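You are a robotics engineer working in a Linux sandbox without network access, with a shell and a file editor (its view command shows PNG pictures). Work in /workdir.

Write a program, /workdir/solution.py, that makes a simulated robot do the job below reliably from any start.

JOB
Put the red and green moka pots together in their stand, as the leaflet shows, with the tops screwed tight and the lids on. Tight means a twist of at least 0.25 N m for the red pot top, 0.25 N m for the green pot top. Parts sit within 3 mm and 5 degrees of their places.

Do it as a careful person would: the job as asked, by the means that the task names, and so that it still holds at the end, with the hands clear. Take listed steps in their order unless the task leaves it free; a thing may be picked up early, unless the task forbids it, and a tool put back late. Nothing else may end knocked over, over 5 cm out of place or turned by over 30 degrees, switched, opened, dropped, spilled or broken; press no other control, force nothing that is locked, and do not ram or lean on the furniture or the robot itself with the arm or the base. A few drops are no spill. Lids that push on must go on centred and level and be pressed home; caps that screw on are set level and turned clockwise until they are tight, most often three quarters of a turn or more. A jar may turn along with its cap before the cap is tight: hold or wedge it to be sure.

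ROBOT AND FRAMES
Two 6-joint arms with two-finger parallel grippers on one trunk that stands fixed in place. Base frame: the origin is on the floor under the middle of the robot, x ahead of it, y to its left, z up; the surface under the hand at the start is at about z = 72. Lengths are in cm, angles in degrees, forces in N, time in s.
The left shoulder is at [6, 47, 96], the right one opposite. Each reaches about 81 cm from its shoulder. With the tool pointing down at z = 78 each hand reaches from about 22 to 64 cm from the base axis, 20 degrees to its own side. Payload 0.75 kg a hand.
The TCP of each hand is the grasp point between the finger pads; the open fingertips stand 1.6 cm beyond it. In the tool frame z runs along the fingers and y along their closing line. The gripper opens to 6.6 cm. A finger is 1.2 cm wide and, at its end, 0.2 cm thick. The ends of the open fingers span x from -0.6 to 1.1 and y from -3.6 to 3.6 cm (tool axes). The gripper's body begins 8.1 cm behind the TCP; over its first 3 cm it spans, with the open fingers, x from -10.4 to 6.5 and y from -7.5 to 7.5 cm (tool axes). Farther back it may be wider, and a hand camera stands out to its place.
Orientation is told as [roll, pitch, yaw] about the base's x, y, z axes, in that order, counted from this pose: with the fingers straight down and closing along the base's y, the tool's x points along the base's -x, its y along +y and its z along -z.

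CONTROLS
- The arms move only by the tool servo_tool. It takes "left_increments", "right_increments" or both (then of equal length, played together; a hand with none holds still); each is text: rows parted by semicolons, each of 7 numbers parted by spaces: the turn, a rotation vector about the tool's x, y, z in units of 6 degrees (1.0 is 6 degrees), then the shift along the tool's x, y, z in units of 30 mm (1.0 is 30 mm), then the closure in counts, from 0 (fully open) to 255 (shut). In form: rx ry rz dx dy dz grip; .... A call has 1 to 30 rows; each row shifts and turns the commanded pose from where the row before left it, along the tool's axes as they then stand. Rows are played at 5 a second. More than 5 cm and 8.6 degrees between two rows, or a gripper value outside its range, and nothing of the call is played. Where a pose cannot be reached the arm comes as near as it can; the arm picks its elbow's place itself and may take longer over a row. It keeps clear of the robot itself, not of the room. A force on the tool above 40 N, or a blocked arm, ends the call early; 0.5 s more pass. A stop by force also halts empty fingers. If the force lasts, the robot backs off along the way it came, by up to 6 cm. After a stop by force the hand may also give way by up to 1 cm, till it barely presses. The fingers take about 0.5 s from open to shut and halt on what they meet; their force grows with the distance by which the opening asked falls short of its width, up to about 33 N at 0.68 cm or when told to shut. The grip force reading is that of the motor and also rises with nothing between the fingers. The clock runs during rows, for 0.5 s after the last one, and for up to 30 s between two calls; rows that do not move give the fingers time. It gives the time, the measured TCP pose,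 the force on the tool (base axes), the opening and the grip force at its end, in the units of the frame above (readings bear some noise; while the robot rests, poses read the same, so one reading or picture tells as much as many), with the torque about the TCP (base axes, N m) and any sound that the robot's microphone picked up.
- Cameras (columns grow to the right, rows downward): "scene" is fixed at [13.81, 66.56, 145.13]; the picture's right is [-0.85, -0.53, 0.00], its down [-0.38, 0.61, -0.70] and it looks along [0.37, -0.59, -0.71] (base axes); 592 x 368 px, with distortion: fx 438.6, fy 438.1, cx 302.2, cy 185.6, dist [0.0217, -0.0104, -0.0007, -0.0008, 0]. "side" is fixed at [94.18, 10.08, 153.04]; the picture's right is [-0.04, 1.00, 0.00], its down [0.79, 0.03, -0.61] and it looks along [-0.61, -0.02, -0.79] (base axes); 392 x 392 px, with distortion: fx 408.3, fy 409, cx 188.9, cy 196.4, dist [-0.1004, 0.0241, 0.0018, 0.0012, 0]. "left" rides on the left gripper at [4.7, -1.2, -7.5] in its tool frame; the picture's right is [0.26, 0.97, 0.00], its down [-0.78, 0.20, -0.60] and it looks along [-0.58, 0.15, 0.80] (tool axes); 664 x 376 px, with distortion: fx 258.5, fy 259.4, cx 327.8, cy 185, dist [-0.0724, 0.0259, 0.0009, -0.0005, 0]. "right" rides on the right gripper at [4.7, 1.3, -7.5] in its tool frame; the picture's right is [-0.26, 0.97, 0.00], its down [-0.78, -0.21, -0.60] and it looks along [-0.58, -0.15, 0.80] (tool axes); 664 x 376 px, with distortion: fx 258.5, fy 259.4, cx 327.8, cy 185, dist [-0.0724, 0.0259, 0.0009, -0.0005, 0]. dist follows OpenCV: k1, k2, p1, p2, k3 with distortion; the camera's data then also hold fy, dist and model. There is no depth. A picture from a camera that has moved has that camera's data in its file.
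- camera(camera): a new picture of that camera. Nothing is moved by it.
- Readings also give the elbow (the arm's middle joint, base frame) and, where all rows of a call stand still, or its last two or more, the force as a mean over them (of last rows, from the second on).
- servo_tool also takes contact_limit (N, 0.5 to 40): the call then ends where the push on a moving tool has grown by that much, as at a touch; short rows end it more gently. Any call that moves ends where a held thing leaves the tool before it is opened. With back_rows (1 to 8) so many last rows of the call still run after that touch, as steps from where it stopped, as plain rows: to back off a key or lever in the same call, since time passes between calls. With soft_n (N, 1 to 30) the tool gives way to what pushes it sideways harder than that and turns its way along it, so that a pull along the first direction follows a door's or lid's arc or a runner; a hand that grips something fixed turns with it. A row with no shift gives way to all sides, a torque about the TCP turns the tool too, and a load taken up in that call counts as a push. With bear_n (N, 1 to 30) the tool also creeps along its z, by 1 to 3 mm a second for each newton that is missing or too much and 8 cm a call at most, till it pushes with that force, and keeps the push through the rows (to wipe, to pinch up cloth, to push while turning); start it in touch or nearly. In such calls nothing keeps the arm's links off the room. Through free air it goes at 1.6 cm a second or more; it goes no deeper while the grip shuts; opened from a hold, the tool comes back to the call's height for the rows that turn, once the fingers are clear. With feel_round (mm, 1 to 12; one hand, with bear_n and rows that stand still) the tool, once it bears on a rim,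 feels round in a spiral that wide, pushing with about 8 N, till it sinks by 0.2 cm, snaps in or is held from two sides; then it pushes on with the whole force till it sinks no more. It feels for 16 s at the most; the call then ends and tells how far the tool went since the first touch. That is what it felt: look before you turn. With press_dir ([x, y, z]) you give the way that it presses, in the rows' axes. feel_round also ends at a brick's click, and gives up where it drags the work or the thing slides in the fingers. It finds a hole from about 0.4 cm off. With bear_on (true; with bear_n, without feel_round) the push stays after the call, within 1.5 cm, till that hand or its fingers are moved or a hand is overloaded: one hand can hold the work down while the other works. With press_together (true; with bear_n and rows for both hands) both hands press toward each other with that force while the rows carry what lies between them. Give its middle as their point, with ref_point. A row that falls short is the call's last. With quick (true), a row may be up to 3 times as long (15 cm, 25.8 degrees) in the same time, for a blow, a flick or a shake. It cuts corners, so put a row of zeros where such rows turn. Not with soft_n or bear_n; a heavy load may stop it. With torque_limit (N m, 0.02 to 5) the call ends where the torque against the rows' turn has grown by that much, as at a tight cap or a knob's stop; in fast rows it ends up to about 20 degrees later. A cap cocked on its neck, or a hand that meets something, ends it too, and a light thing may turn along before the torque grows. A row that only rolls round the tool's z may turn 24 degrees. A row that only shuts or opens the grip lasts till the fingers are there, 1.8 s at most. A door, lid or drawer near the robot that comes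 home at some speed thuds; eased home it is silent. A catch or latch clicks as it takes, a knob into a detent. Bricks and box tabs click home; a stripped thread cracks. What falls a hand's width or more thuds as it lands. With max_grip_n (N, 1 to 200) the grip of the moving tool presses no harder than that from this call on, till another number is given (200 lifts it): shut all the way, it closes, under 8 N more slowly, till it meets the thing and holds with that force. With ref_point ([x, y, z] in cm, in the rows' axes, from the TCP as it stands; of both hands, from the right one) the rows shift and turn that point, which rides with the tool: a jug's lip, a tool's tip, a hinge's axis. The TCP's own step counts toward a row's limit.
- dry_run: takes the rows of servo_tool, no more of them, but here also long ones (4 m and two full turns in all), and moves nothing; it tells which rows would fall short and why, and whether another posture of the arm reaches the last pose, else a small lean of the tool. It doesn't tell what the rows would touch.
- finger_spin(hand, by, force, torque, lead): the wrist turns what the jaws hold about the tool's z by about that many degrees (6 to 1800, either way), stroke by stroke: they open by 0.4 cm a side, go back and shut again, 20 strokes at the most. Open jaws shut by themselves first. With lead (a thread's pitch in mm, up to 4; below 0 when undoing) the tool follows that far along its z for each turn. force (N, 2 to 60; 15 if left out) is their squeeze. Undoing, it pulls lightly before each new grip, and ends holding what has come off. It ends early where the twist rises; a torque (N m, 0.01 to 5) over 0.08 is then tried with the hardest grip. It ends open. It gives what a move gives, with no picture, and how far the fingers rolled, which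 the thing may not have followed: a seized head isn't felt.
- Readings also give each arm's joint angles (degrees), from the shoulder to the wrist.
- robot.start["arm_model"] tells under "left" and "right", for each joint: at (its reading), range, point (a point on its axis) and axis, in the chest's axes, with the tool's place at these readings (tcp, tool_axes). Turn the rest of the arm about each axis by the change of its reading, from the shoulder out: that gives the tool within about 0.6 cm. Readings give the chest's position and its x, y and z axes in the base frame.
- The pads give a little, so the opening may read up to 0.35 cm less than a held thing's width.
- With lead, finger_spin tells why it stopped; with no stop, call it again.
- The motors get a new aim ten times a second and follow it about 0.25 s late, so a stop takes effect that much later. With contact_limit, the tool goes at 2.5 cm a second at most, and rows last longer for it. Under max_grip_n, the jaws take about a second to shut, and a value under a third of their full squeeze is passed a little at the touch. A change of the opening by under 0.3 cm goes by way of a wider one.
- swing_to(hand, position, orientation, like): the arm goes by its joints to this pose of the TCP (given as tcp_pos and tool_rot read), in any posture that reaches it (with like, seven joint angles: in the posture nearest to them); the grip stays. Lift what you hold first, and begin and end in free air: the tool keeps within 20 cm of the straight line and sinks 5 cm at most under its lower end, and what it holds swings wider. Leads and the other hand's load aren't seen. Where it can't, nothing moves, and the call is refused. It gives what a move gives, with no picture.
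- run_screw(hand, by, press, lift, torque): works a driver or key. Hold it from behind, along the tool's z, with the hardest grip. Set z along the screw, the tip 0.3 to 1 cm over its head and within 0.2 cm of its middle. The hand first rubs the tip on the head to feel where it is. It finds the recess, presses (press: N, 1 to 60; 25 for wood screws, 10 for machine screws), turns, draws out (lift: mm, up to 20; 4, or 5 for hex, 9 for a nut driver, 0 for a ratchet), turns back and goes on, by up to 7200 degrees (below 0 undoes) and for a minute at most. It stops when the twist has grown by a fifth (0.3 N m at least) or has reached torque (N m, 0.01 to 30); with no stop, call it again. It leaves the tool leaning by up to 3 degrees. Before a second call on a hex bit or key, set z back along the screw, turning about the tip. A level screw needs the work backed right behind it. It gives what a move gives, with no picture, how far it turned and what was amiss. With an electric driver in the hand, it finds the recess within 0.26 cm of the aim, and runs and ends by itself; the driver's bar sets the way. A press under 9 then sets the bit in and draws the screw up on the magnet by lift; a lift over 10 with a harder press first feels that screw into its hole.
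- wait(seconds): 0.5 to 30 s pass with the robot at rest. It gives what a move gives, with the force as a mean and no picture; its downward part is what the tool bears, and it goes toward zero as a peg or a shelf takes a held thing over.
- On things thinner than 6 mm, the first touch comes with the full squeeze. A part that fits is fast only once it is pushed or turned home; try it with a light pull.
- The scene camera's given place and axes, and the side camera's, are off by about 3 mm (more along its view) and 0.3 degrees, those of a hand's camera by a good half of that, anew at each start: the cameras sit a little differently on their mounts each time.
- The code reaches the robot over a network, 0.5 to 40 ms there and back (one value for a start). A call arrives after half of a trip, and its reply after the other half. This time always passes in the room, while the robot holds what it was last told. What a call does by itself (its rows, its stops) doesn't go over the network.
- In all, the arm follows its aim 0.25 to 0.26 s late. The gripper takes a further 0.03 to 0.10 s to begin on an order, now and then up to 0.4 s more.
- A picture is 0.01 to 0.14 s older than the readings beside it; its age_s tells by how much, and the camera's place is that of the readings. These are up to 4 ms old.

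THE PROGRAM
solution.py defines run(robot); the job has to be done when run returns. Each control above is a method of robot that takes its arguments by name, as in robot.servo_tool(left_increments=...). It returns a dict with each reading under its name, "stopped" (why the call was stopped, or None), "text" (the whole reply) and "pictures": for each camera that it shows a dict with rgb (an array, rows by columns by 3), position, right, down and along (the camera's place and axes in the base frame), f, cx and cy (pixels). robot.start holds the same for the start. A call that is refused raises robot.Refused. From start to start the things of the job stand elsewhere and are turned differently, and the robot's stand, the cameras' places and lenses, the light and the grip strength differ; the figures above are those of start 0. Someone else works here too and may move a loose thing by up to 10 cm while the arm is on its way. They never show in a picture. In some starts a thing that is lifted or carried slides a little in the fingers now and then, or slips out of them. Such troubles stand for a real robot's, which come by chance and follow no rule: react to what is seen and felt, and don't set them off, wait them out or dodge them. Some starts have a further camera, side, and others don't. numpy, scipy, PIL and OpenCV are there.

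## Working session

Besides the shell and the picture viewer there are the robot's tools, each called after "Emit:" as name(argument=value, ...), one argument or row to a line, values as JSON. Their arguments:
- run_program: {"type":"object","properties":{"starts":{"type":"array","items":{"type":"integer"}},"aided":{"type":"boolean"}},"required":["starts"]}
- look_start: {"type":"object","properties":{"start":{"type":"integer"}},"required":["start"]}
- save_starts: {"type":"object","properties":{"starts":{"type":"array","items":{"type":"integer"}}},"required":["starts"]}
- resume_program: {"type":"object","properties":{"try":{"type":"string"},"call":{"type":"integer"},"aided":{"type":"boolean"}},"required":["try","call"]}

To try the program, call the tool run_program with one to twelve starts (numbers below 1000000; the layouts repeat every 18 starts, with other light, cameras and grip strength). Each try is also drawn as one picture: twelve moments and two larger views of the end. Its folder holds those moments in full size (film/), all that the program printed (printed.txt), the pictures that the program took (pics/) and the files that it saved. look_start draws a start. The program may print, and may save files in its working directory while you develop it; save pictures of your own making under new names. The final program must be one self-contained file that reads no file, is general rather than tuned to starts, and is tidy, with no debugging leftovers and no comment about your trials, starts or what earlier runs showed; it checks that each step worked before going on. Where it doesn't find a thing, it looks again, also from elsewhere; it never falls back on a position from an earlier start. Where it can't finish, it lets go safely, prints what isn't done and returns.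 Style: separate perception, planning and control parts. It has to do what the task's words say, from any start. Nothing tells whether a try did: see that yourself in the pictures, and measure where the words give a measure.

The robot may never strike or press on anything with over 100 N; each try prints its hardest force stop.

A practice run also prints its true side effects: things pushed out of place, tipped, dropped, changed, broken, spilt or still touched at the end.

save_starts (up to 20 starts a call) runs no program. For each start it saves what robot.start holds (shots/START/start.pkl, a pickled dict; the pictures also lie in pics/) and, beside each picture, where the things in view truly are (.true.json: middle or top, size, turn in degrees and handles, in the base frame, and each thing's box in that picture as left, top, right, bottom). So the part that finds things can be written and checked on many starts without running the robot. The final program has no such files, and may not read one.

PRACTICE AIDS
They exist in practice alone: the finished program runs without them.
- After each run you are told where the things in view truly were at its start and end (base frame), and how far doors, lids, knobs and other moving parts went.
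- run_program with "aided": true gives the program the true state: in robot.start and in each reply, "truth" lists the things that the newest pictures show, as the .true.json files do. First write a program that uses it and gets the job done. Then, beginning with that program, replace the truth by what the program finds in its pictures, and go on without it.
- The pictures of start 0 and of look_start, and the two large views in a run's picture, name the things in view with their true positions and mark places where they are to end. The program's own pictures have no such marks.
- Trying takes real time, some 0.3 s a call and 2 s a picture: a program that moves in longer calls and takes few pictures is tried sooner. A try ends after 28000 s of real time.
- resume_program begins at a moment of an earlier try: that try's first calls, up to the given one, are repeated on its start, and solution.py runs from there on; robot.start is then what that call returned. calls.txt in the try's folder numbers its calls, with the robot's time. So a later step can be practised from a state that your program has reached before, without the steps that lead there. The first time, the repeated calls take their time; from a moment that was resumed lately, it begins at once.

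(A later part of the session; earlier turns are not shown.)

View /workdir/runs/024_start52/film.png

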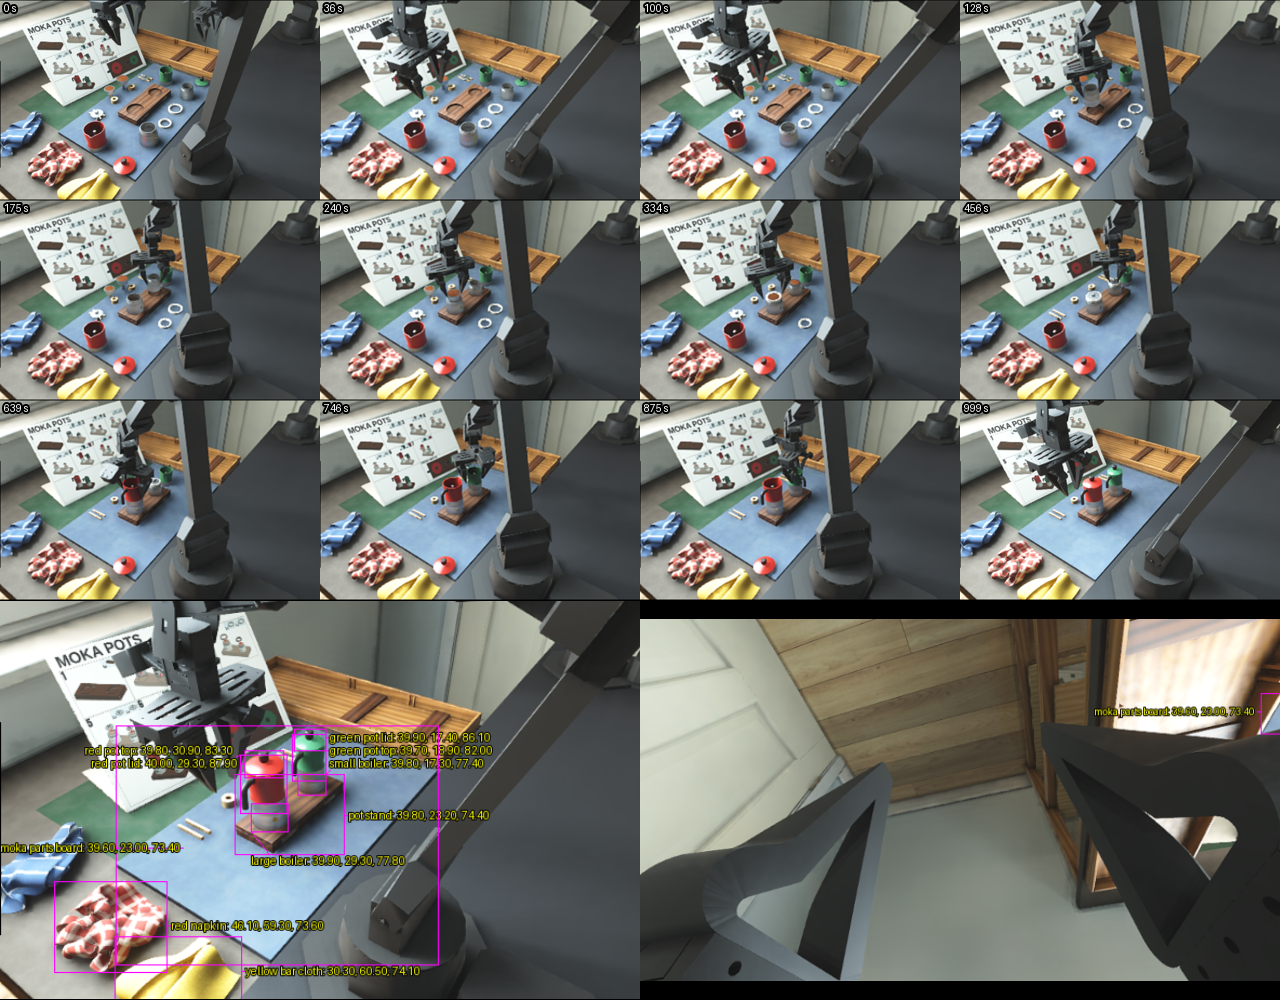

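```bash
cd /workdir
awk '/pick large gasket/{f=1} f' runs/024_start38/log.txt | cut -c1-215; echo ------; awk '/pick small top/{f=1} f' runs/024_start39/log.txt | grep -v "settle\|rise" | cut -c1-215; echo; grep -h "roll 7\|press 21" runs/024_start36/log.txt runs/024_start39/log.txt | cut -c1-150
```

```text
pick large gasket left lean 18 yaw -38->-57 cost 3.2 spot None
  [42 #276] step/pick large gasket [37.31 22.2  73.18] d [0.   0.03 0.05] tilt [ 0.2 -0. ] sup 0.82 seen 1.00  | true [36.6 21.9 73.2] off [ 0.71  0.3  -0.02] t0 y-100.0
  settle True 0 [-0.13 -0.   -1.69] [ 0.04  0.01 -0.1 ]
  sink left -0.07 5 [ 0.15 -0.13] p [36.93 22.52 75.04] F [-3.9, 4.1, 4.6] M [0.11, 0.2, 0.0] w 6.62 0.0
  grip (0.0, 12) p [37.05 22.44 75.07] F [-2.9, 3.4, 4.7] M [0.06, -0.19, 0.01] w 5.27 9.9 
  [43 #284] measure_hold/measure_hold large gasket [37.31 22.22 73.23] d [-0.    0.01  0.05] tilt [-0.3 -0.5] sup 0.70 seen 0.85  | true [36.6 21.9 73.2] off [0.71 0.32 0.03] t0 y-100.0
    grasp [ 0.24 -0.02  1.85] [-17.7  -0.7]
  rise 4 [ 0.11 -0.12  1.17] 
== step at call 288 t 332 real 364
  [44 #290] measure_hold/measure_hold large gasket [ 37.82 -10.37  82.49] d [0.04 0.03 0.02] tilt [-0.6 -1. ] sup 0.61 seen 0.85  | true [ 36.9 -10.7  82.3] off [0.92 0.33 0.19] t0 y-119.0
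    grasp [0.24 0.03 1.83] [-17.6  -1. ]
  [44 #290] line_up/measure_base large funnel [40.23 -6.43 75.8 ] d [0.01 0.04 0.17] tilt [-0.1  0.1] sup 0.68 seen 0.81  | true [39.3 -6.7 75.7] off [0.93 0.27 0.1 ] t0 y138.0
  settle True 2 [ 0.   -0.03 -1.03] [-0.38 -0.44 -0.1 ]
  sink left -0.25 15 [ 0.09 -0.06] p [39.95 -6.09 81.5 ] F [-2.3, 4.7, 6.7] M [0.0, -0.04, -0.08] w 5.26 10.7
  rise 6 [-0.1   0.04  0.86] 
!! SETBACK 1 the large gasket didn't go in | lost None
== step at call 314 t 356 real 410
  [45 #316] measure_hold/measure_hold large gasket [ 37.72 -10.68  82.49] d [ 0.2  -0.34  0.14] tilt [ 0.9 -0.9] sup 0.32 seen 0.85 NONE | true [ 36.7 -10.8  83.4] off [ 1.02  0.12 -0.91] t1 y-113.0
    grasp [0.24 0.03 1.83] [-17.6  -1. ]
  [46 #318] measure_hold/measure_hold large gasket [47.48 -2.08 82.37] d [ 0.28 -0.25  0.16] tilt [-0.5 -2.2] sup 0.35 seen 0.86 NONE | true [46.4 -2.4 83.4] off [ 1.08  0.32 -1.03] t1 y-113.0
    grasp [0.24 0.03 1.83] [-17.6  -1. ]
!! SETBACK 2 the large gasket isn't in the hand as it was | lost large gasket
  [47 #320] measure_hold/measure_hold large gasket [51.24  0.59 77.82] d [ 0.42 -0.45  0.12] tilt [-0.9  0.2] sup 0.27 seen 0.90 NONE | true [50.   0.6 79.1] off [ 1.24 -0.01 -1.28] t1 y-121.0
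    grasp [0.24 0.03 1.83] [-17.6  -1. ]
  settle False 10 [-0.09 -0.19 -4.23] [-0.29 -0.2   0.01]
  sink left 0.66 48 [-0.1   0.07] p [50.3   1.65 75.  ] F [-12.5, 3.0, 31.3] M [0.6, -0.81, 0.19] w 5.81 11.5
  grip (6.6,) p [50.54  1.63 75.19] F [-14.6, 11.7, 3.5] M [-0.18, -0.2, 0.07] w 6.6 0.0 
  rise 6 [0.02 0.11 1.19] 
  [48 #389] put_aside/let_go large gasket [50.72  1.16 73.28] d [ 0.28 -0.18  0.09] tilt [ 0.2 -0.3] sup 0.19 seen 1.00 NONE | true [50.   0.3 79.1] off [ 0.72  0.86 -5.82] t0 y-124.0
!! SETBACK 3 the large gasket didn't stay where it was put | lost large gasket
------
pick small top right lean 0 yaw 59->65 cost 4.0 spot [28.4   0.71 73.38]
  [68 #700] step/pick small top [40.41 -6.81 73.42] d [0.03 0.02 0.02] tilt [-0.4 -0.1] sup 0.87 seen 1.00  | true [40.  -7.3 73.2] off [0.41 0.53 0.22] t0 y-116.0
  sink left 0.00 11 [0.05 0.04] p [40.36 -6.82 79.02] F [-1.2, -1.2, 3.7] M [-0.07, 0.02, 0.0] w 6.63 0.0
  grip (0.0, 30) p [40.37 -6.87 78.93] F [1.9, 1.9, 6.2] M [-0.22, 0.23, -0.04] w 5.24 33.0 
  [69 #714] measure_hold/measure_hold small top [40.4  -6.82 73.43] d [-0.01 -0.01  0.02] tilt [-0.2  0.1] sup 0.78 seen 0.71  | true [40.  -7.3 73.2] off [0.4  0.52 0.23] t0 y-116.0
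    grasp [-0.09 -0.02  5.49] [0.4 0.5]
== step at call 720 t 750 real 903
  [70 #722] measure_hold/measure_hold small top [28.91  0.07 75.67] d [ 0.03 -0.02  0.  ] tilt [-0.6  1.2] sup 0.80 seen 0.71  | true [28.5 -0.3 75.4] off [0.38 0.37 0.27] t1 y-111.0
    grasp [-0.09 -0.05  5.49] [0.6 0.9]
  sink left 0.63 6 [-0.03 -0.01] p [28.44  0.66 78.9 ] F [3.0, 6.2, 8.0] M [-0.29, -0.07, -0.01] w 5.24 33.5
  grip (6.6,) p [28.36  0.67 78.82] F [-1.2, -2.4, -1.0] M [0.11, -0.04, -0.02] w 6.58 0.0 
  [71 #746] put_aside/let_go small top [28.34  0.72 73.36] d [-0.08 -0.   -0.04] tilt [-0.3 -0.2] sup 0.85 seen 1.00  | true [28.   0.3 73.2] off [0.32 0.42 0.16] t0 y-111.0
== step at call 746 t 773 real 928
pick small top left lean 0 yaw -104->-49 cost 0.2 spot None
  [72 #749] step/pick small top [28.17 -0.04 73.35] d [-0.17 -0.76 -0.01] tilt [-0.3 -0.3] sup 0.08 seen 1.00 NONE | true [29.5  9.2 73.2] off [-1.31 -9.22  0.15] t0 y-109.0
!! SETBACK 1 the small top isn't where it was | lost small top
== step at call 758 t 795 real 952
pick small top left lean 0 yaw -98->-49 cost 0.3 spot None
  [78 #760] step/pick small top [29.84  9.58 73.4 ] d [0.05 0.   0.03] tilt [-0.2  0.1] sup 0.84 seen 1.00  | true [29.5  9.2 73.2] off [0.36 0.39 0.2 ] t0 y-109.0
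  sink left -0.04 8 [ 0.   -0.11] p [29.82  9.65 78.96] F [-0.8, 0.7, 3.3] M [0.25, 0.14, -0.03] w 6.6 0.1
  grip (0.0, 30) p [29.81  9.66 78.95] F [-0.1, 0.9, 6.1] M [0.06, -0.17, -0.03] w 5.2 33.0 
  [79 #771] measure_hold/measure_hold small top [29.86  9.6  73.35] d [ 0.02  0.02 -0.04] tilt [-0.2 -0. ] sup 0.59 seen 0.67  | true [29.5  9.2 73.2] off [0.38 0.41 0.15] t0 y-109.0
    grasp [-0.07  0.08  5.59] [ 0.1 -0.5]
== step at call 776 t 814 real 972
  [80 #778] measure_hold/measure_hold small top [45.44  9.12 83.36] d [ 0.05 -0.   -0.02] tilt [ 0.4 -0.1] sup 0.66 seen 0.67  | true [45.2  8.5 83.1] off [0.24 0.61 0.26] t0 y-60.0
    grasp [-0.1   0.12  5.61] [ 0.3 -0.3]
  [80 #778] line_up/measure_base small plate [40.61  7.2  80.66] d [-0.06  0.13  0.08] tilt [0. 0.] sup 0.52 seen 0.90  | true [40.2  6.6 80.4] off [0.41 0.6  0.26] t0 y-76.0
  sink left 0.58 14 [-0.15  0.12] p [40.63  7.09 85.02] F [4.4, -4.5, 12.1] M [0.29, 0.2, -0.02] w 5.19 32.9
  grip (6.6,) p [40.59  7.13 84.82] F [-9.3, 10.2, 0.4] M [-0.17, -0.24, 0.02] w 6.59 0.1 
  [81 #807] put_in_place/let_go small top [40.65  7.28 79.44] d [-0.11  0.2   0.03] tilt [-0.9 -0.3] sup 0.84 seen 1.00  | true [40.3  6.7 79.2] off [0.35 0.57 0.24] t0 y-60.0
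== step at call 807 t 842 real 1013
  [82 #809] screw/look_at_top small top [40.53  7.22 79.43] d [-0.02 -0.02  0.  ] tilt [-0.2 -0.2] sup 0.89 seen 1.00  | true [40.3  6.7 79.2] off [0.23 0.51 0.23] t0 y-60.0
  sink left 0.01 14 [-0.01  0.02] p [40.53  7.17 82.28] F [1.5, -1.4, 2.6] M [0.18, 0.1, -0.06] w 6.59 0.0
  grip (0.0, 200) p [40.56  7.17 82.22] F [-1.0, -0.3, 5.9] M [0.02, -0.05, -0.03] w 5.14 32.7 
  press 11.0 1 p [40.57  7.18 81.99] F [4.1, -4.4, 16.4] M [0.19, 0.17, -0.11] w 5.14 32.8 tilt 0.1
  roll 330 did 329 {'torque_limit': 0.12} # 828 p [40.44  7.3  81.52] F [-3.3, 1.6, 10.8] M [-0.21, -0.39, 0.09] w 5.12 31.8 tilt 0.5 
  grip (6.5,) p [40.39  7.33 81.21] F [-2.8, 2.6, 1.9] M [0.16, 0.23, 0.01] w 6.5 0.0 
  [83 #847] screw/look_at_top small top [40.43  7.28 79.16] d [-0.08  0.09 -0.27] tilt [-0.2  0. ] sup 0.76 seen 1.00  | true [40.2  6.7 79. ] off [0.28 0.56 0.16] t0 y-25.0
  sink left -0.08 15 [ 0.03 -0.05] p [40.37  7.34 81.93] F [-0.6, 0.9, 3.1] M [0.16, 0.13, 0.01] w 6.5 0.1
  grip (0.0, 200) p [40.38  7.28 81.92] F [-4.8, 5.2, 2.7] M [-0.02, -0.22, 0.01] w 5.19 32.9 
  press 11.0 1 p [40.32  7.27 81.59] F [-1.8, 2.1, 16.4] M [0.17, 0.1, -0.05] w 5.16 32.2 tilt 0.5
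  roll 219 did 218 {'torque_limit': 0.12} # 866 p [40.37  7.25 81.32] F [4.1, -6.1, 12.5] M [0.28, 0.04, 0.08] w 5.12 31.5 tilt 0.6 
  grip (6.5,) p [40.32  7.26 81.25] F [-4.2, 4.9, 1.1] M [-0.17, -0.2, -0.02] w 6.45 0.1 
  [84 #884] screw/look_at_top small top [40.3   7.29 78.99] d [-0.1   0.   -0.17] tilt [-0.2 -0.5] sup 0.84 seen 1.00  | true [40.   6.7 78.8] off [0.3  0.61 0.19] t0 y112.0
  sink left 0.02 15 [ 0.03 -0.01] p [40.25  7.25 81.86] F [2.4, -1.8, 2.6] M [0.2, 0.15, 0.02] w 6.45 0.1
  grip (0.0, 200) p [40.26  7.26 81.83] F [-1.6, 2.4, 6.2] M [0.12, -0.05, -0.02] w 5.21 33.4 
  press 11.0 1 p [40.24  7.27 81.76] F [-2.6, 5.5, 15.6] M [-0.11, -0.24, 0.01] w 5.21 32.9 tilt 0.2
  roll 332 did 9 {'torque_limit': 0.12} # 903 p [40.25  7.27 81.72] F [5.8, -6.1, 1.3] M [0.25, 0.19, -0.15] w 5.19 32.8 tilt 0.2 stopped in row 3 (left hand): the torque grew by the amount asked; the commanded pose
  press 21.0 5 p [39.87  8.49 77.99] F [6.7, -2.8, 27.7] M [-0.15, -0.82, -0.03] w 4.92 31.0 tilt 4.0
  roll 7 did 6 {'rest': 2} # 909 p [39.95  8.73 78.02] F [1.2, 2.3, 28.3] M [-0.49, -1.08, 0.27] w 4.83 27.3 tilt 4.4 
  roll 7 did 7 {'rest': 2} # 910 p [40.09  8.93 78.02] F [7.8, -2.9, 30.6] M [-0.32, -0.84, 0.27] w 4.78 31.1 tilt 4.6 
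  roll 7 did 8 {'rest': 2} # 911 p [40.31  9.21 78.03] F [11.6, -2.9, 32.8] M [-0.11, -0.9, 0.13] w 4.54 31.4 tilt 4.7 
  roll 7 did 7 {'rest': 2} # 912 p [40.52  9.4  78.06] F [7.2, 3.9, 30.5] M [-0.29, -0.85, 0.2] w 4.42 28.2 tilt 4.8 
  roll 7 did 6 {'rest': 2} # 913 p [40.69  9.49 78.06] F [10.1, 1.3, 30.2] M [0.15, -0.77, 0.58] w 4.33 31.9 tilt 4.6 
  roll 162 did 159 {} # 915 p [39.97  8.84 78.  ] F [0.1, -7.8, 2.2] M [-0.09, -0.15, 0.32] w 3.79 28.7 tilt 4.3 
  grip (6.5,) p [39.95  8.81 78.01] F [2.0, -2.0, -0.3] M [0.1, 0.04, -0.05] w 6.5 0.0 
  [85 #932] screw/look_at_top small top [40.79  7.77 78.97] d [ 0.5   0.54 -0.02] tilt [-0.1 -0.1] sup 0.22 seen 1.00 NONE | true [39.1 11.4 78.8] off [ 1.64 -3.62  0.17] t0 y-70.0
!! SETBACK 1 the small top isn't where it was | lost small top

  press 21.0 3 p [41.34 15.79 83.21] F [4.1, -3.9, 32.4] M [0.25, 0.04, -0.03] w 5.76 22.8 tilt 0.5
  roll 7 did 5 {'rest': 2} # 611 p [41.35 15.79 83.2 ] F [4.3, -5.0, 35.9] M [0.21, 0.18, 0.27] w 5.76 23.2 tilt 0.5 
  press 21.0 2 p [41.33 15.79 83.19] F [2.7, -1.2, 26.3] M [0.04, 0.26, -0.03] w 5.83 23.8 tilt 0.1
  roll 7 did 5 {'rest': 2} # 652 p [41.32 15.79 83.19] F [-0.9, 0.9, 25.5] M [0.0, 0.0, 0.27] w 5.83 23.7 tilt 0.2 
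  roll 7 did 7 {'rest': 2} # 653 p [41.29 15.79 83.18] F [-1.6, 2.1, 24.6] M [-0.07, -0.2, 0.31] w 5.83 24.1 tilt 0.3 
  roll 7 did 7 {'rest': 2} # 654 p [41.28 15.78 83.18] F [-0.7, -0.5, 26.1] M [0.14, -0.13, 0.41] w 5.83 23.7 tilt 0.3 
  roll 7 did 7 {'rest': 2} # 655 p [41.3  15.74 83.18] F [6.6, -5.9, 29.5] M [0.19, 0.49, 0.36] w 5.83 22.8 tilt 0.3 
  roll 7 did 7 {'rest': 2} # 656 p [41.26 15.72 83.18] F [-0.6, -0.5, 27.3] M [-0.07, 0.32, 0.4] w 5.83 23.3 tilt 0.3 
  roll 7 did 7 {'rest': 2} # 657 p [41.26 15.71 83.18] F [-1.3, 0.5, 24.9] M [-0.14, 0.07, 0.38] w 5.83 23.7 tilt 0.3 
  roll 7 did 7 {'rest': 2} # 658 p [41.25 15.68 83.21] F [-0.6, -0.1, 23.8] M [-0.01, 0.14, 0.48] w 5.83 23.9 tilt 0.3 
  roll 71 did 70 {} # 696 p [41.46 15.63 83.26] F [-2.9, 1.3, 4.0] M [-0.15, -0.09, 0.1] w 5.82 23.5 tilt 0.2 
  press 21.0 3 p [41.06  3.89 79.27] F [14.1, -17.9, 31.1] M [-0.24, -0.14, 0.04] w 5.13 21.0 tilt 0.8
  roll 7 did 6 {'rest': 2} # 852 p [40.44  4.22 77.66] F [1.2, -4.3, 17.1] M [-0.47, -0.43, 0.25] w 5.12 21.6 tilt 2.5 
  roll 7 did 7 {'rest': 2} # 853 p [40.43  4.28 77.65] F [0.5, -4.6, 17.4] M [-0.52, -0.54, 0.22] w 5.12 21.8 tilt 2.7 
  roll 7 did 7 {'rest': 2} # 854 p [40.43  4.35 77.67] F [2.7, -4.4, 20.8] M [-0.53, -0.35, 0.22] w 5.12 21.5 tilt 2.9 
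  roll 7 did 7 {'rest': 2} # 855 p [40.43  4.46 77.67] F [0.7, -1.9, 19.2] M [-0.52, -0.27, 0.23] w 5.1 21.3 tilt 3.2 
  roll 7 did 7 {'rest': 2} # 856 p [40.48  4.52 77.66] F [8.9, -11.7, 23.2] M [-0.16, 0.14, 0.18] w 5.07 21.3 tilt 3.1 
  roll 7 did 7 {'rest': 2} # 857 p [40.47  4.56 77.67] F [2.7, -5.3, 21.5] M [-0.25, -0.12, 0.25] w 5.07 21.0 tilt 3.3 
  roll 7 did 7 {'rest': 2} # 858 p [40.49  4.65 77.69] F [-0.1, 0.3, 21.0] M [-0.24, -0.36, 0.27] w 5.05 21.3 tilt 3.4 
  press 21.0 3 p [39.3   4.74 77.76] F [-4.3, 3.4, 26.3] M [-0.56, -0.42, -0.01] w 4.45 23.4 tilt 3.6
  roll 7 did 6 {'rest': 2} # 916 p [39.4   4.86 77.75] F [-2.3, 4.2, 27.8] M [-0.23, -0.55, 0.27] w 4.45 23.0 tilt 3.7 
  roll 7 did 7 {'rest': 2} # 917 p [39.47  5.03 77.75] F [0.2, -0.2, 29.8] M [-0.18, -0.37, 0.27] w 4.44 22.7 tilt 3.9 
  roll 7 did 6 {'rest': 2} # 918 p [39.59  5.15 77.75] F [3.6, -2.8, 33.1] M [0.15, -0.52, 0.48] w 4.44 23.3 tilt 4.0 
  press 21.0 3 p [40.11 19.2  83.45] F [0.3, 0.8, 26.6] M [0.24, -0.29, -0.06] w 5.86 33.0 tilt 0.3
  press 21.0 3 p [40.16 19.29 83.45] F [4.7, -1.7, 30.4] M [0.08, 0.14, -0.17] w 5.79 30.1 tilt 0.2
  roll 7 did 5 {'rest': 2} # 674 p [40.16 19.3  83.45] F [0.8, 0.7, 30.0] M [0.17, -0.16, 0.3] w 5.79 29.9 tilt 0.2 
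  roll 7 did 7 {'rest': 2} # 675 p [40.17 19.33 83.44] F [1.5, -0.3, 29.1] M [-0.04, -0.38, 0.33] w 5.79 29.4 tilt 0.2 
  roll 7 did 7 {'rest': 2} # 676 p [40.18 19.33 83.44] F [0.7, 0.5, 29.2] M [-0.07, -0.34, 0.4] w 5.79 30.3 tilt 0.2 
  roll 7 did 7 {'rest': 2} # 677 p [40.2  19.38 83.42] F [1.7, -0.1, 29.6] M [-0.09, -0.3, 0.37] w 5.79 30.0 tilt 0.2 
  roll 7 did 6 {'rest': 2} # 678 p [40.2  19.38 83.41] F [1.2, -0.4, 30.0] M [0.07, -0.35, 0.49] w 5.79 29.6 tilt 0.2 
  press 21.0 5 p [39.87  8.49 77.99] F [6.7, -2.8, 27.7] M [-0.15, -0.82, -0.03] w 4.92 31.0 tilt 4.0
  roll 7 did 6 {'rest': 2} # 909 p [39.95  8.73 78.02] F [1.2, 2.3, 28.3] M [-0.49, -1.08, 0.27] w 4.83 27.3 tilt 4.4 
  roll 7 did 7 {'rest': 2} # 910 p [40.09  8.93 78.02] F [7.8, -2.9, 30.6] M [-0.32, -0.84, 0.27] w 4.78 31.1 tilt 4.6 
  roll 7 did 8 {'rest': 2} # 911 p [40.31  9.21 78.03] F [11.6, -2.9, 32.8] M [-0.11, -0.9, 0.13] w 4.54 31.4 tilt 4.7 
  roll 7 did 7 {'rest': 2} # 912 p [40.52  9.4  78.06] F [7.2, 3.9, 30.5] M [-0.29, -0.85, 0.2] w 4.42 28.2 tilt 4.8 
  roll 7 did 6 {'rest': 2} # 913 p [40.69  9.49 78.06] F [10.1, 1.3, 30.2] M [0.15, -0.77, 0.58] w 4.33 31.9 tilt 4.6 
```

```bash
cd /workdir && ls && wc -l src/*.py && cat build.sh
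```

```text
build.sh
exp
mont.py
pics
runs
shots
solution.py
src
start0
v
   63 src/a2_things.py
  178 src/a_geometry.py
  212 src/b_view.py
  171 src/c_calib.py
  240 src/d_detect.py
  400 src/p_plan.py
  216 src/x_arm.py
  426 src/y_job.py
 1906 total
#!/bin/bash
cd /workdir
CORE=$(ls src/*.py | sort -V | tr '\n' ' ')
case "$1" in
 core) cat $(cat src/ORDER) exp/dbg.py "${@:2}" > solution.py;;
 final) cat $(cat src/ORDER) > solution.py;;
esac
python3 -c "import ast;ast.parse(open('solution.py').read())"
```

```bash
cd /workdir && cat src/y_job.py
```

```text
# ======================================================================================
# Control: the job
# ======================================================================================

MOST_SETBACKS, MOST_STROKES = 6, 8  # in one step, and on one top
DROP_HEIGHT = 0.8  # a funnel is let go this far over its seat, where the fingers still clear the boiler
RUNNING_PRESS, TIGHTENING_PRESS = 11.0, 21.0  # N on a top; they keep the boiler from turning along
SEATED_TWIST, TIGHT_TWIST = 0.12, 0.42  # N m; the second has the wrist's friction and a margin in it


class Setback(Exception):
    """A step didn't work. `lost` is the thing that has to be looked for, if there is one."""

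    def __init__(self, text, lost=None):
        super().__init__(text)
        self.lost = lost


class Impasse(Exception):
    """The job can't be finished."""


class Job:
    def __init__(self, robot):
        self.readings = dict(robot.start)
        self.arms = {side: Arm(robot, self.readings, side) for side in ("left", "right")}
        self.arm = self.arms["right"]  # the one that is out over the board
        self.bench = self.planner = self.hold = self.stand_home = None
        self.drags, self.tight, self.aimed, self.inspected = 0, set(), set(), False

    # ---------------------------------------------------------------------------- moving

    def hand_and_load(self):
        """Points round the hand and what it holds, in the tool frame, and the things that it holds."""
        points = hand_points(self.arm.opening)
        if self.hold is None:
            return points, []
        return np.vstack([points, self.hold.grasp.to_world(hull_points(self.hold.part.shape))]), [self.hold.part]

    def check_move(self, stopped):
        hold = self.hold
        if hold and self.arm.opening < 0.5 * hold.part.shape.held_width:
            hold.part.pose, self.hold = self.arm.pose @ hold.grasp, None
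            raise Setback(f"the {hold.part} slipped out of the fingers", hold.part)
        if stopped:
            raise Setback(f"the {self.arm.side} arm was stopped: {stopped}")

    def travel(self, goal):
        arm = self.arm
        if self.planner is None:
            poses = arm.chain.line(arm.pose, goal, 4.0)
        else:
            poses = self.planner.route(arm.side, arm.pose, goal, *self.hand_and_load())
        self.check_move(arm.follow(poses, rest=1))

    def park(self):
        self.travel(parking_pose(self.arm.chain))

    def use(self, side):
        if side != self.arm.side:
            self.park()
            self.arm = self.arms[side]
        return self.arm

    def look_from(self, pose):
        if self.planner is not None:
            pose = self.arm.chain.drawn_in(self.planner.raised(pose, *self.hand_and_load()), 1.0)
        self.travel(pose)
        return self.arm.look()

    def look_past_load(self, pose=None):
        view = self.arm.look() if pose is None else self.look_from(pose)
        if self.hold:
            view.hide((view.tool @ self.hold.grasp).to_world(hull_points(self.hold.part.shape)))
        return view

    # --------------------------------------------------------------------------- finding

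    def look_over_board(self, middle):
        sides = [self.arm.side] + [side for side in self.arms if side != self.arm.side and not self.hold]
        return [self.look_past_load(pose) for side in sides for pose in survey_poses(self.use(side).chain, middle)]

    def first_survey(self):
        """Calibrates the arms and finds the board, the stand and the parts."""
        glimpse = glimpse_board([self.arms[name].view(picture) if name in self.arms else View(picture)
                                 for name, picture in self.readings["pictures"].items()])
        middle = np.array([45.0, 0.0, BOARD_HEIGHT]) if glimpse is None else glimpse.point
        calibrations = {side: arm.calibration for side, arm in self.arms.items()}
        self.use("left")
        views = []
        for shift in SURVEY_SHIFTS:
            views += self.look_over_board(middle + shift)
            information = calibrate(views, calibrations)
            board = find_board(views)
            stand = board and find_stand(views, board.pose)
            if stand is None:
                continue
            board.pose.point[2], middle = stand.pose.point[2], board.pose.point
            parts = find_parts(views, board.pose, list(SHAPES.values()))
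            if len(parts) == len(SHAPES):
                refine(views, calibrations, information, [stand, *parts.values()])
                board.pose.point[2] = stand.pose.point[2]
                self.bench, self.stand_home = Bench(board, stand, parts), stand.pose.point
                self.planner = Planner({side: arm.chain for side, arm in self.arms.items()}, self.bench)
                return
        raise Impasse("not all the things were found")

    def locate(self, thing, views, near=None):
        """Updates the place of a thing from the views. Tells whether it showed in them."""
        bench, board = self.bench, self.bench.board.pose
        if thing is bench.stand:
            found = find_stand(views, board)
            if found:
                bench.move_stand(upright(at_height(found.pose.point, bench.floor), found.pose.yaw))
            return found is not None
        others = [part for part in bench.parts.values() if part is not thing]
        found = find_parts(views, board, [thing.shape], others, RESTING_HEIGHTS, near).get(thing.shape)
        seated = replace(thing, pose=upright(bench.seat(thing.shape), thing.pose.yaw))
        if not found and norm((thing.pose.point - seated.pose.point)[:2]) < 3.0 and shows(views, board, seated):
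            found = seated
        if found:
            thing.pose = found.pose
        return found is not None

    def search(self, thing):
        """Looks for a thing that isn't where it was: nearby first, then all over the board."""
        point = at_height(thing.pose.point, self.bench.floor)
        poses = search_poses(self.arm.chain, point, self.look_past_load())
        if self.locate(thing, [self.look_past_load(pose) for pose in poses], point):
            return
        for shift in SURVEY_SHIFTS[:2]:
            if self.locate(thing, self.look_over_board(self.bench.board.pose.point + shift)):
                return
        raise Impasse(f"the {thing} can't be found")

    def measure_stand(self, view):
        """Updates the stand's place. Tells whether it showed there, or None if it is hardly in view."""
        stand = self.bench.stand
        for shape in self.bench.placed:
            view.hide(self.bench.parts[shape].pose.to_world(hull_points(shape)))
        if view.sees(stand.pose.to_world(stand.outline.points)).mean() < 0.12:
            return None
        pose = measure(view, stand)
        if pose is not None:
            stand.pose = upright(at_height(pose.point, self.bench.floor), pose.yaw)
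        return pose is not None

    def check_stand(self, view):
        if self.measure_stand(view) is False:
            raise Setback("the stand isn't where it was", self.bench.stand)

    def measure_base(self, view, size):
        """Updates the place of the thing that the next part of a pot goes onto. Tells whether it showed."""
        base = self.bench.base(size)
        if base is self.bench.stand:
            return bool(self.measure_stand(view))
        pose = measure(view, base)
        if pose is not None:
            self.bench.align_stack(size, replace(base, pose=pose).middle)
        return pose is not None

    def measure_hold(self, view):
        """Updates how the part sits in the hand, and leaves it out of the view. Tells whether it showed."""
        part = self.hold.part
        part.pose = view.tool @ self.hold.grasp
        pose = measure(view, part, span=0.6, rise=0.3, tilt=0.03)
        if pose is not None:
            part.pose, self.hold.grasp = pose, view.tool.inverse @ pose
        view.hide(part.pose.to_world(hull_points(part.shape)))
        return pose is not None

    # ------------------------------------------------------------------ picking and placing

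    def close_on(self, goal, depth, width, squeeze, thing):
        """Lowers the open fingers `depth` deep beside a thing, to `goal`, and grips it."""
        arm = self.arm
        room = np.clip((arm.opening - width) / 4, 0.1, 0.2)
        self.check_move(arm.move(goal.shifted(UP * (depth + 0.9)), 0.7, fine=True))
        arm.settle(goal, FINGERTIP, within=0.7 * room)
        if arm.sink(goal, FINGERTIP, within=room, step=0.4) > 0.35:
            arm.rise(depth)
            raise Setback(f"the fingers met something on their way to the {thing}")
        arm.set_opening(0.0, squeeze)
        if abs(arm.opening - width) > 0.45:
            self.open_and_rise(width, depth)
            raise Setback(f"the fingers missed the {thing}", thing)

    def open_and_rise(self, width, depth):
        self.hold = None
        self.arm.relax()
        self.arm.set_opening(open_width(width))
        self.arm.rise(depth + 0.3, FINGERTIP)

    def pick(self, part):
        """Takes a part, unless it turns out to sit in its place."""
        shape, move = part.shape, self.planner.move(part)
        if move is None:
            raise Impasse(f"no hand can bring the {part} to its place")
        arm = self.use(move.side)
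        arm.aim_opening(open_width(shape.held_width))
        self.travel(hand_pose(shape, part.pose.point + UP * look_height(shape), move.pick_yaw, move.lean))
        pose = measure(arm.look(), part, tilt=0.02)
        if pose is None:
            raise Setback(f"the {part} isn't where it was", part)
        part.pose = pose
        if self.bench.settle(part):
            return
        foot = pose.to_world([0, 0, shape.held_height]) - UP * shape.held_height
        self.close_on(hand_pose(shape, foot, move.pick_yaw, move.lean), shape.overlap, shape.held_width,
                      shape.squeeze, part)
        self.hold = Hold(part, move, arm.pose.inverse @ pose, arm.look())
        self.measure_hold(self.hold.view)
        self.check_move(arm.rise(HOLDER_HEIGHT + 0.2 if shape.kind == "funnel" else 0.7, self.hold.grasp.point))

    def put(self):
        yaw = self.planner.seating_yaw(self.hold)
        if yaw is None:
            self.put_aside()
        else:
            self.put_in_place(yaw)

    def lower(self, foot, yaw, entry, depth):
        """Lowers the held part toward `foot` and `depth` beyond. Returns how high over it it ends."""
        hold, shape = self.hold, self.hold.part.shape
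        goal = hold.hand_pose(foot, yaw)
        fitting = hold.grasp.to_world([0, 0, shape.height if shape.kind == "funnel" else 0.0])
        self.travel(goal.shifted(UP * (entry + 1.1)))
        self.arm.settle(goal, fitting)
        gap = self.arm.sink(goal.shifted(-UP * depth), fitting) - depth
        self.check_move(None)
        hold.part.pose = self.arm.pose @ hold.grasp
        return gap

    def let_go(self):
        """Lets go of the held part and measures where it then lies."""
        part, arm = self.hold.part, self.arm
        self.open_and_rise(part.shape.held_width, part.shape.overlap)
        self.check_move(arm.move(arm.pose.shifted(UP * 2.5), 1.0, fine=True, rest=1))
        pose = measure(arm.look(), part, rise=0.3, tilt=0.05)
        if pose is None:
            raise Setback(f"the {part} didn't stay where it was put", part)
        part.pose = pose

    def put_aside(self):
        """Sets the held part down on a free spot of the board."""
        hold = self.hold
        place = self.planner.resting_place(hold)
        if place is None:
            raise Impasse(f"there is no room to set the {hold.part} down")
        spot, yaw = place
        self.measure_hold(self.look_from(hold.hand_pose(spot + UP * 3.0, yaw)))
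        self.lower(spot, yaw, 0.3, 0.6)
        self.let_go()

    def line_up(self, yaw):
        """Measures the held part and the thing that it goes onto, in one picture."""
        hold, bench = self.hold, self.bench
        shape, base = hold.part.shape, bench.base(hold.part.shape.size)
        points, load = self.hand_and_load()
        above = self.planner.raised(hold.hand_pose(bench.seat(shape), yaw), points, load)
        for pose in self.planner.peek_poses(self.arm.side, above, points, hold.view, base, load):
            self.travel(pose)
            view = self.arm.look()
            held = self.measure_hold(view)
            if held and self.measure_base(view, shape.size):
                return
        if held:
            raise Setback(f"the {base} isn't where it was", bench.stand)
        raise Setback(f"the {hold.part} isn't in the hand as it was", hold.part)

    def put_in_place(self, yaw):
        hold, arm, bench = self.hold, self.arm, self.bench
        part, shape = hold.part, hold.part.shape
        self.line_up(yaw)
        drop = DROP_HEIGHT * (shape.kind == "funnel")
        gap = self.lower(bench.seat(shape) + UP * drop, yaw, shape.entry - drop, 0.0 if drop else 0.6)
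        if not -0.45 < gap < 0.15 + shape.entry / 2:
            arm.rise(shape.entry, hold.grasp.point)
            raise Setback(f"the {part} didn't go in")
        if drop:  # no touch tells that the boiler is under it
            self.check_stand(self.look_past_load())
            part.pose = part.pose.shifted(-UP * drop)
        if shape.kind == "lid":
            arm.press(8.0)
        self.let_go()
        if not bench.settle(part):
            raise Setback(f"the {part} doesn't sit right")

    def drag_stand(self, shift):
        """Slides the stand by a pinch on the wall of an empty pocket."""
        stand, grip = self.bench.stand, self.planner.stand_grip(shift)
        if grip is None:
            self.drags += 1
            return
        side, goal, width = grip
        local = stand.pose.inverse @ goal
        arm = self.use(side)
        arm.aim_opening(open_width(width))
        self.check_stand(self.look_from(goal.shifted(UP * 7.0)))
        self.close_on(stand.pose @ local, 0.7, width, 20, stand)
        self.drags += 1
        start = arm.pose
        for share in (0.5, 1.0):
            if arm.move(start.shifted(shift * share), 0.5, fine=True):
                break
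        self.bench.move_stand(stand.pose.shifted(at_height(arm.pose.point - start.point, 0.0)))
        self.open_and_rise(width, 0.7)
        self.check_stand(self.look_from(arm.pose.shifted(UP * 6.0)))

    # -------------------------------------------------------------------------- screwing

    def look_at_top(self, top):
        """Measures where a top sits on its boiler, and where its handle points."""
        shape, arm = top.shape, self.use(self.planner.screwing_side(top.pose.point)[0])
        arm.aim_opening(OPEN_WIDTH)
        view = self.look_from(self.planner.screwing_grip(arm.side, top).shifted(UP * (SCREWING_DEPTH + 2.0)))
        pose = measure(view, top, rise=0.3, tilt=0.02)
        if pose is None:
            raise Setback(f"the {top} isn't where it was", top)
        middle = replace(top, pose=pose).middle
        top.pose = upright(at_height(middle, pose.point[2]), handle_yaw([view], shape, middle - UP * shape.height))
        self.bench.align_stack(shape.size, middle)

    def tighten(self, press):
        """Turns the gripped top as far as the wrist allows. Tells whether it came tight."""
        arm = self.arm
        arm.press(press)
        if not arm.roll(arm.roll_room, torque_limit=SEATED_TWIST):
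            return False
        arm.press(TIGHTENING_PRESS)
        for _ in range(min(10, int(arm.roll_room / rad(7)))):
            if arm.roll(rad(7), rest=2):
                break
            if arm.twist > TIGHT_TWIST:
                return True
        return False

    def screw(self, top):
        """Screws a top tight, stroke by stroke, and then turns the pot so that its handle points the right way."""
        shape, width = top.shape, top.shape.held_width - 0.3
        for stroke in range(MOST_STROKES):
            self.look_at_top(top)
            if shape in self.tight and not self.planner.handle_turn(top):
                self.aimed.add(shape)
                return
            arm = self.arm
            self.close_on(self.planner.screwing_grip(arm.side, top), SCREWING_DEPTH, width, 200, top)
            grasp = arm.pose.inverse @ top.pose
            if shape not in self.tight and self.tighten(RUNNING_PRESS if stroke < 3 else TIGHTENING_PRESS):
                self.tight.add(shape)
            if shape in self.tight:
                arm.relax()
                arm.roll(min(self.planner.handle_turn(replace(top, pose=arm.pose @ grasp)), arm.roll_room))
            top.pose = upright(top.pose.point, (arm.pose @ grasp).yaw)
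            self.open_and_rise(width, SCREWING_DEPTH)
        raise Impasse(f"the {top} doesn't come tight")

    # ----------------------------------------------------------------------- the whole job

    def step(self):
        """Does the next thing that has to be done. Returns False when nothing is left."""
        bench = self.bench
        tops = [bench.parts[shape] for shape in bench.placed - self.aimed if shape.kind == "top"]
        if self.hold:
            self.put()
        elif tops:
            self.screw(tops[0])
        elif not bench.placed and self.drags < 2 and (shift := self.planner.stand_shift(self.stand_home)).any():
            self.drag_stand(shift)
        elif bench.loose():
            self.pick(bench.loose()[0])
        elif not self.inspected:
            self.inspected = True
            for size in SIZES:
                bench.doubt(size)
        else:
            return False
        return True

    def recover(self, setback, count):
        """Gets ready to try again after the `count`th setback in a step."""
        if self.hold and setback.lost is self.hold.part:
            self.put_aside()
        elif setback.lost:
            self.search(self.bench.stand if setback.lost.shape in self.bench.placed else setback.lost)
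        if self.hold and count % 2 == 0:
            self.bench.doubt(self.hold.part.shape.size)

    def work(self):
        self.first_survey()
        counts, pending = collections.Counter(), None
        while True:
            try:
                if pending:
                    self.recover(*pending)
                    pending = None
                if not self.step():
                    return
            except Setback as setback:
                print(f"Setback: {setback}")
                progress = len(self.bench.placed) + len(self.aimed)
                counts[progress] += 1
                pending = setback, counts[progress]
                if counts[progress] > MOST_SETBACKS:
                    raise Impasse(str(setback)) from setback

    def free_hand(self):
        if self.hold:
            self.put_aside()

    def left_undone(self):
        """What isn't done yet, in words."""
        placed = self.bench.placed if self.bench else set()
        return ([f"the {shape} isn't in its place" for shape in SHAPES.values() if shape not in placed]
                + [f"the {shape} isn't tight" for shape in placed - self.tight if shape.kind == "top"])


def run(robot):
    job = Job(robot)
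    for task in (job.work, job.free_hand, job.park):
        try:
            task()
        except (Impasse, Setback, robot.Refused) as error:
            print(f"Stopped: {error}")
    undone = job.left_undone()
    print("Not done: " + "; ".join(undone) if undone else "Both pots are put together.")
```

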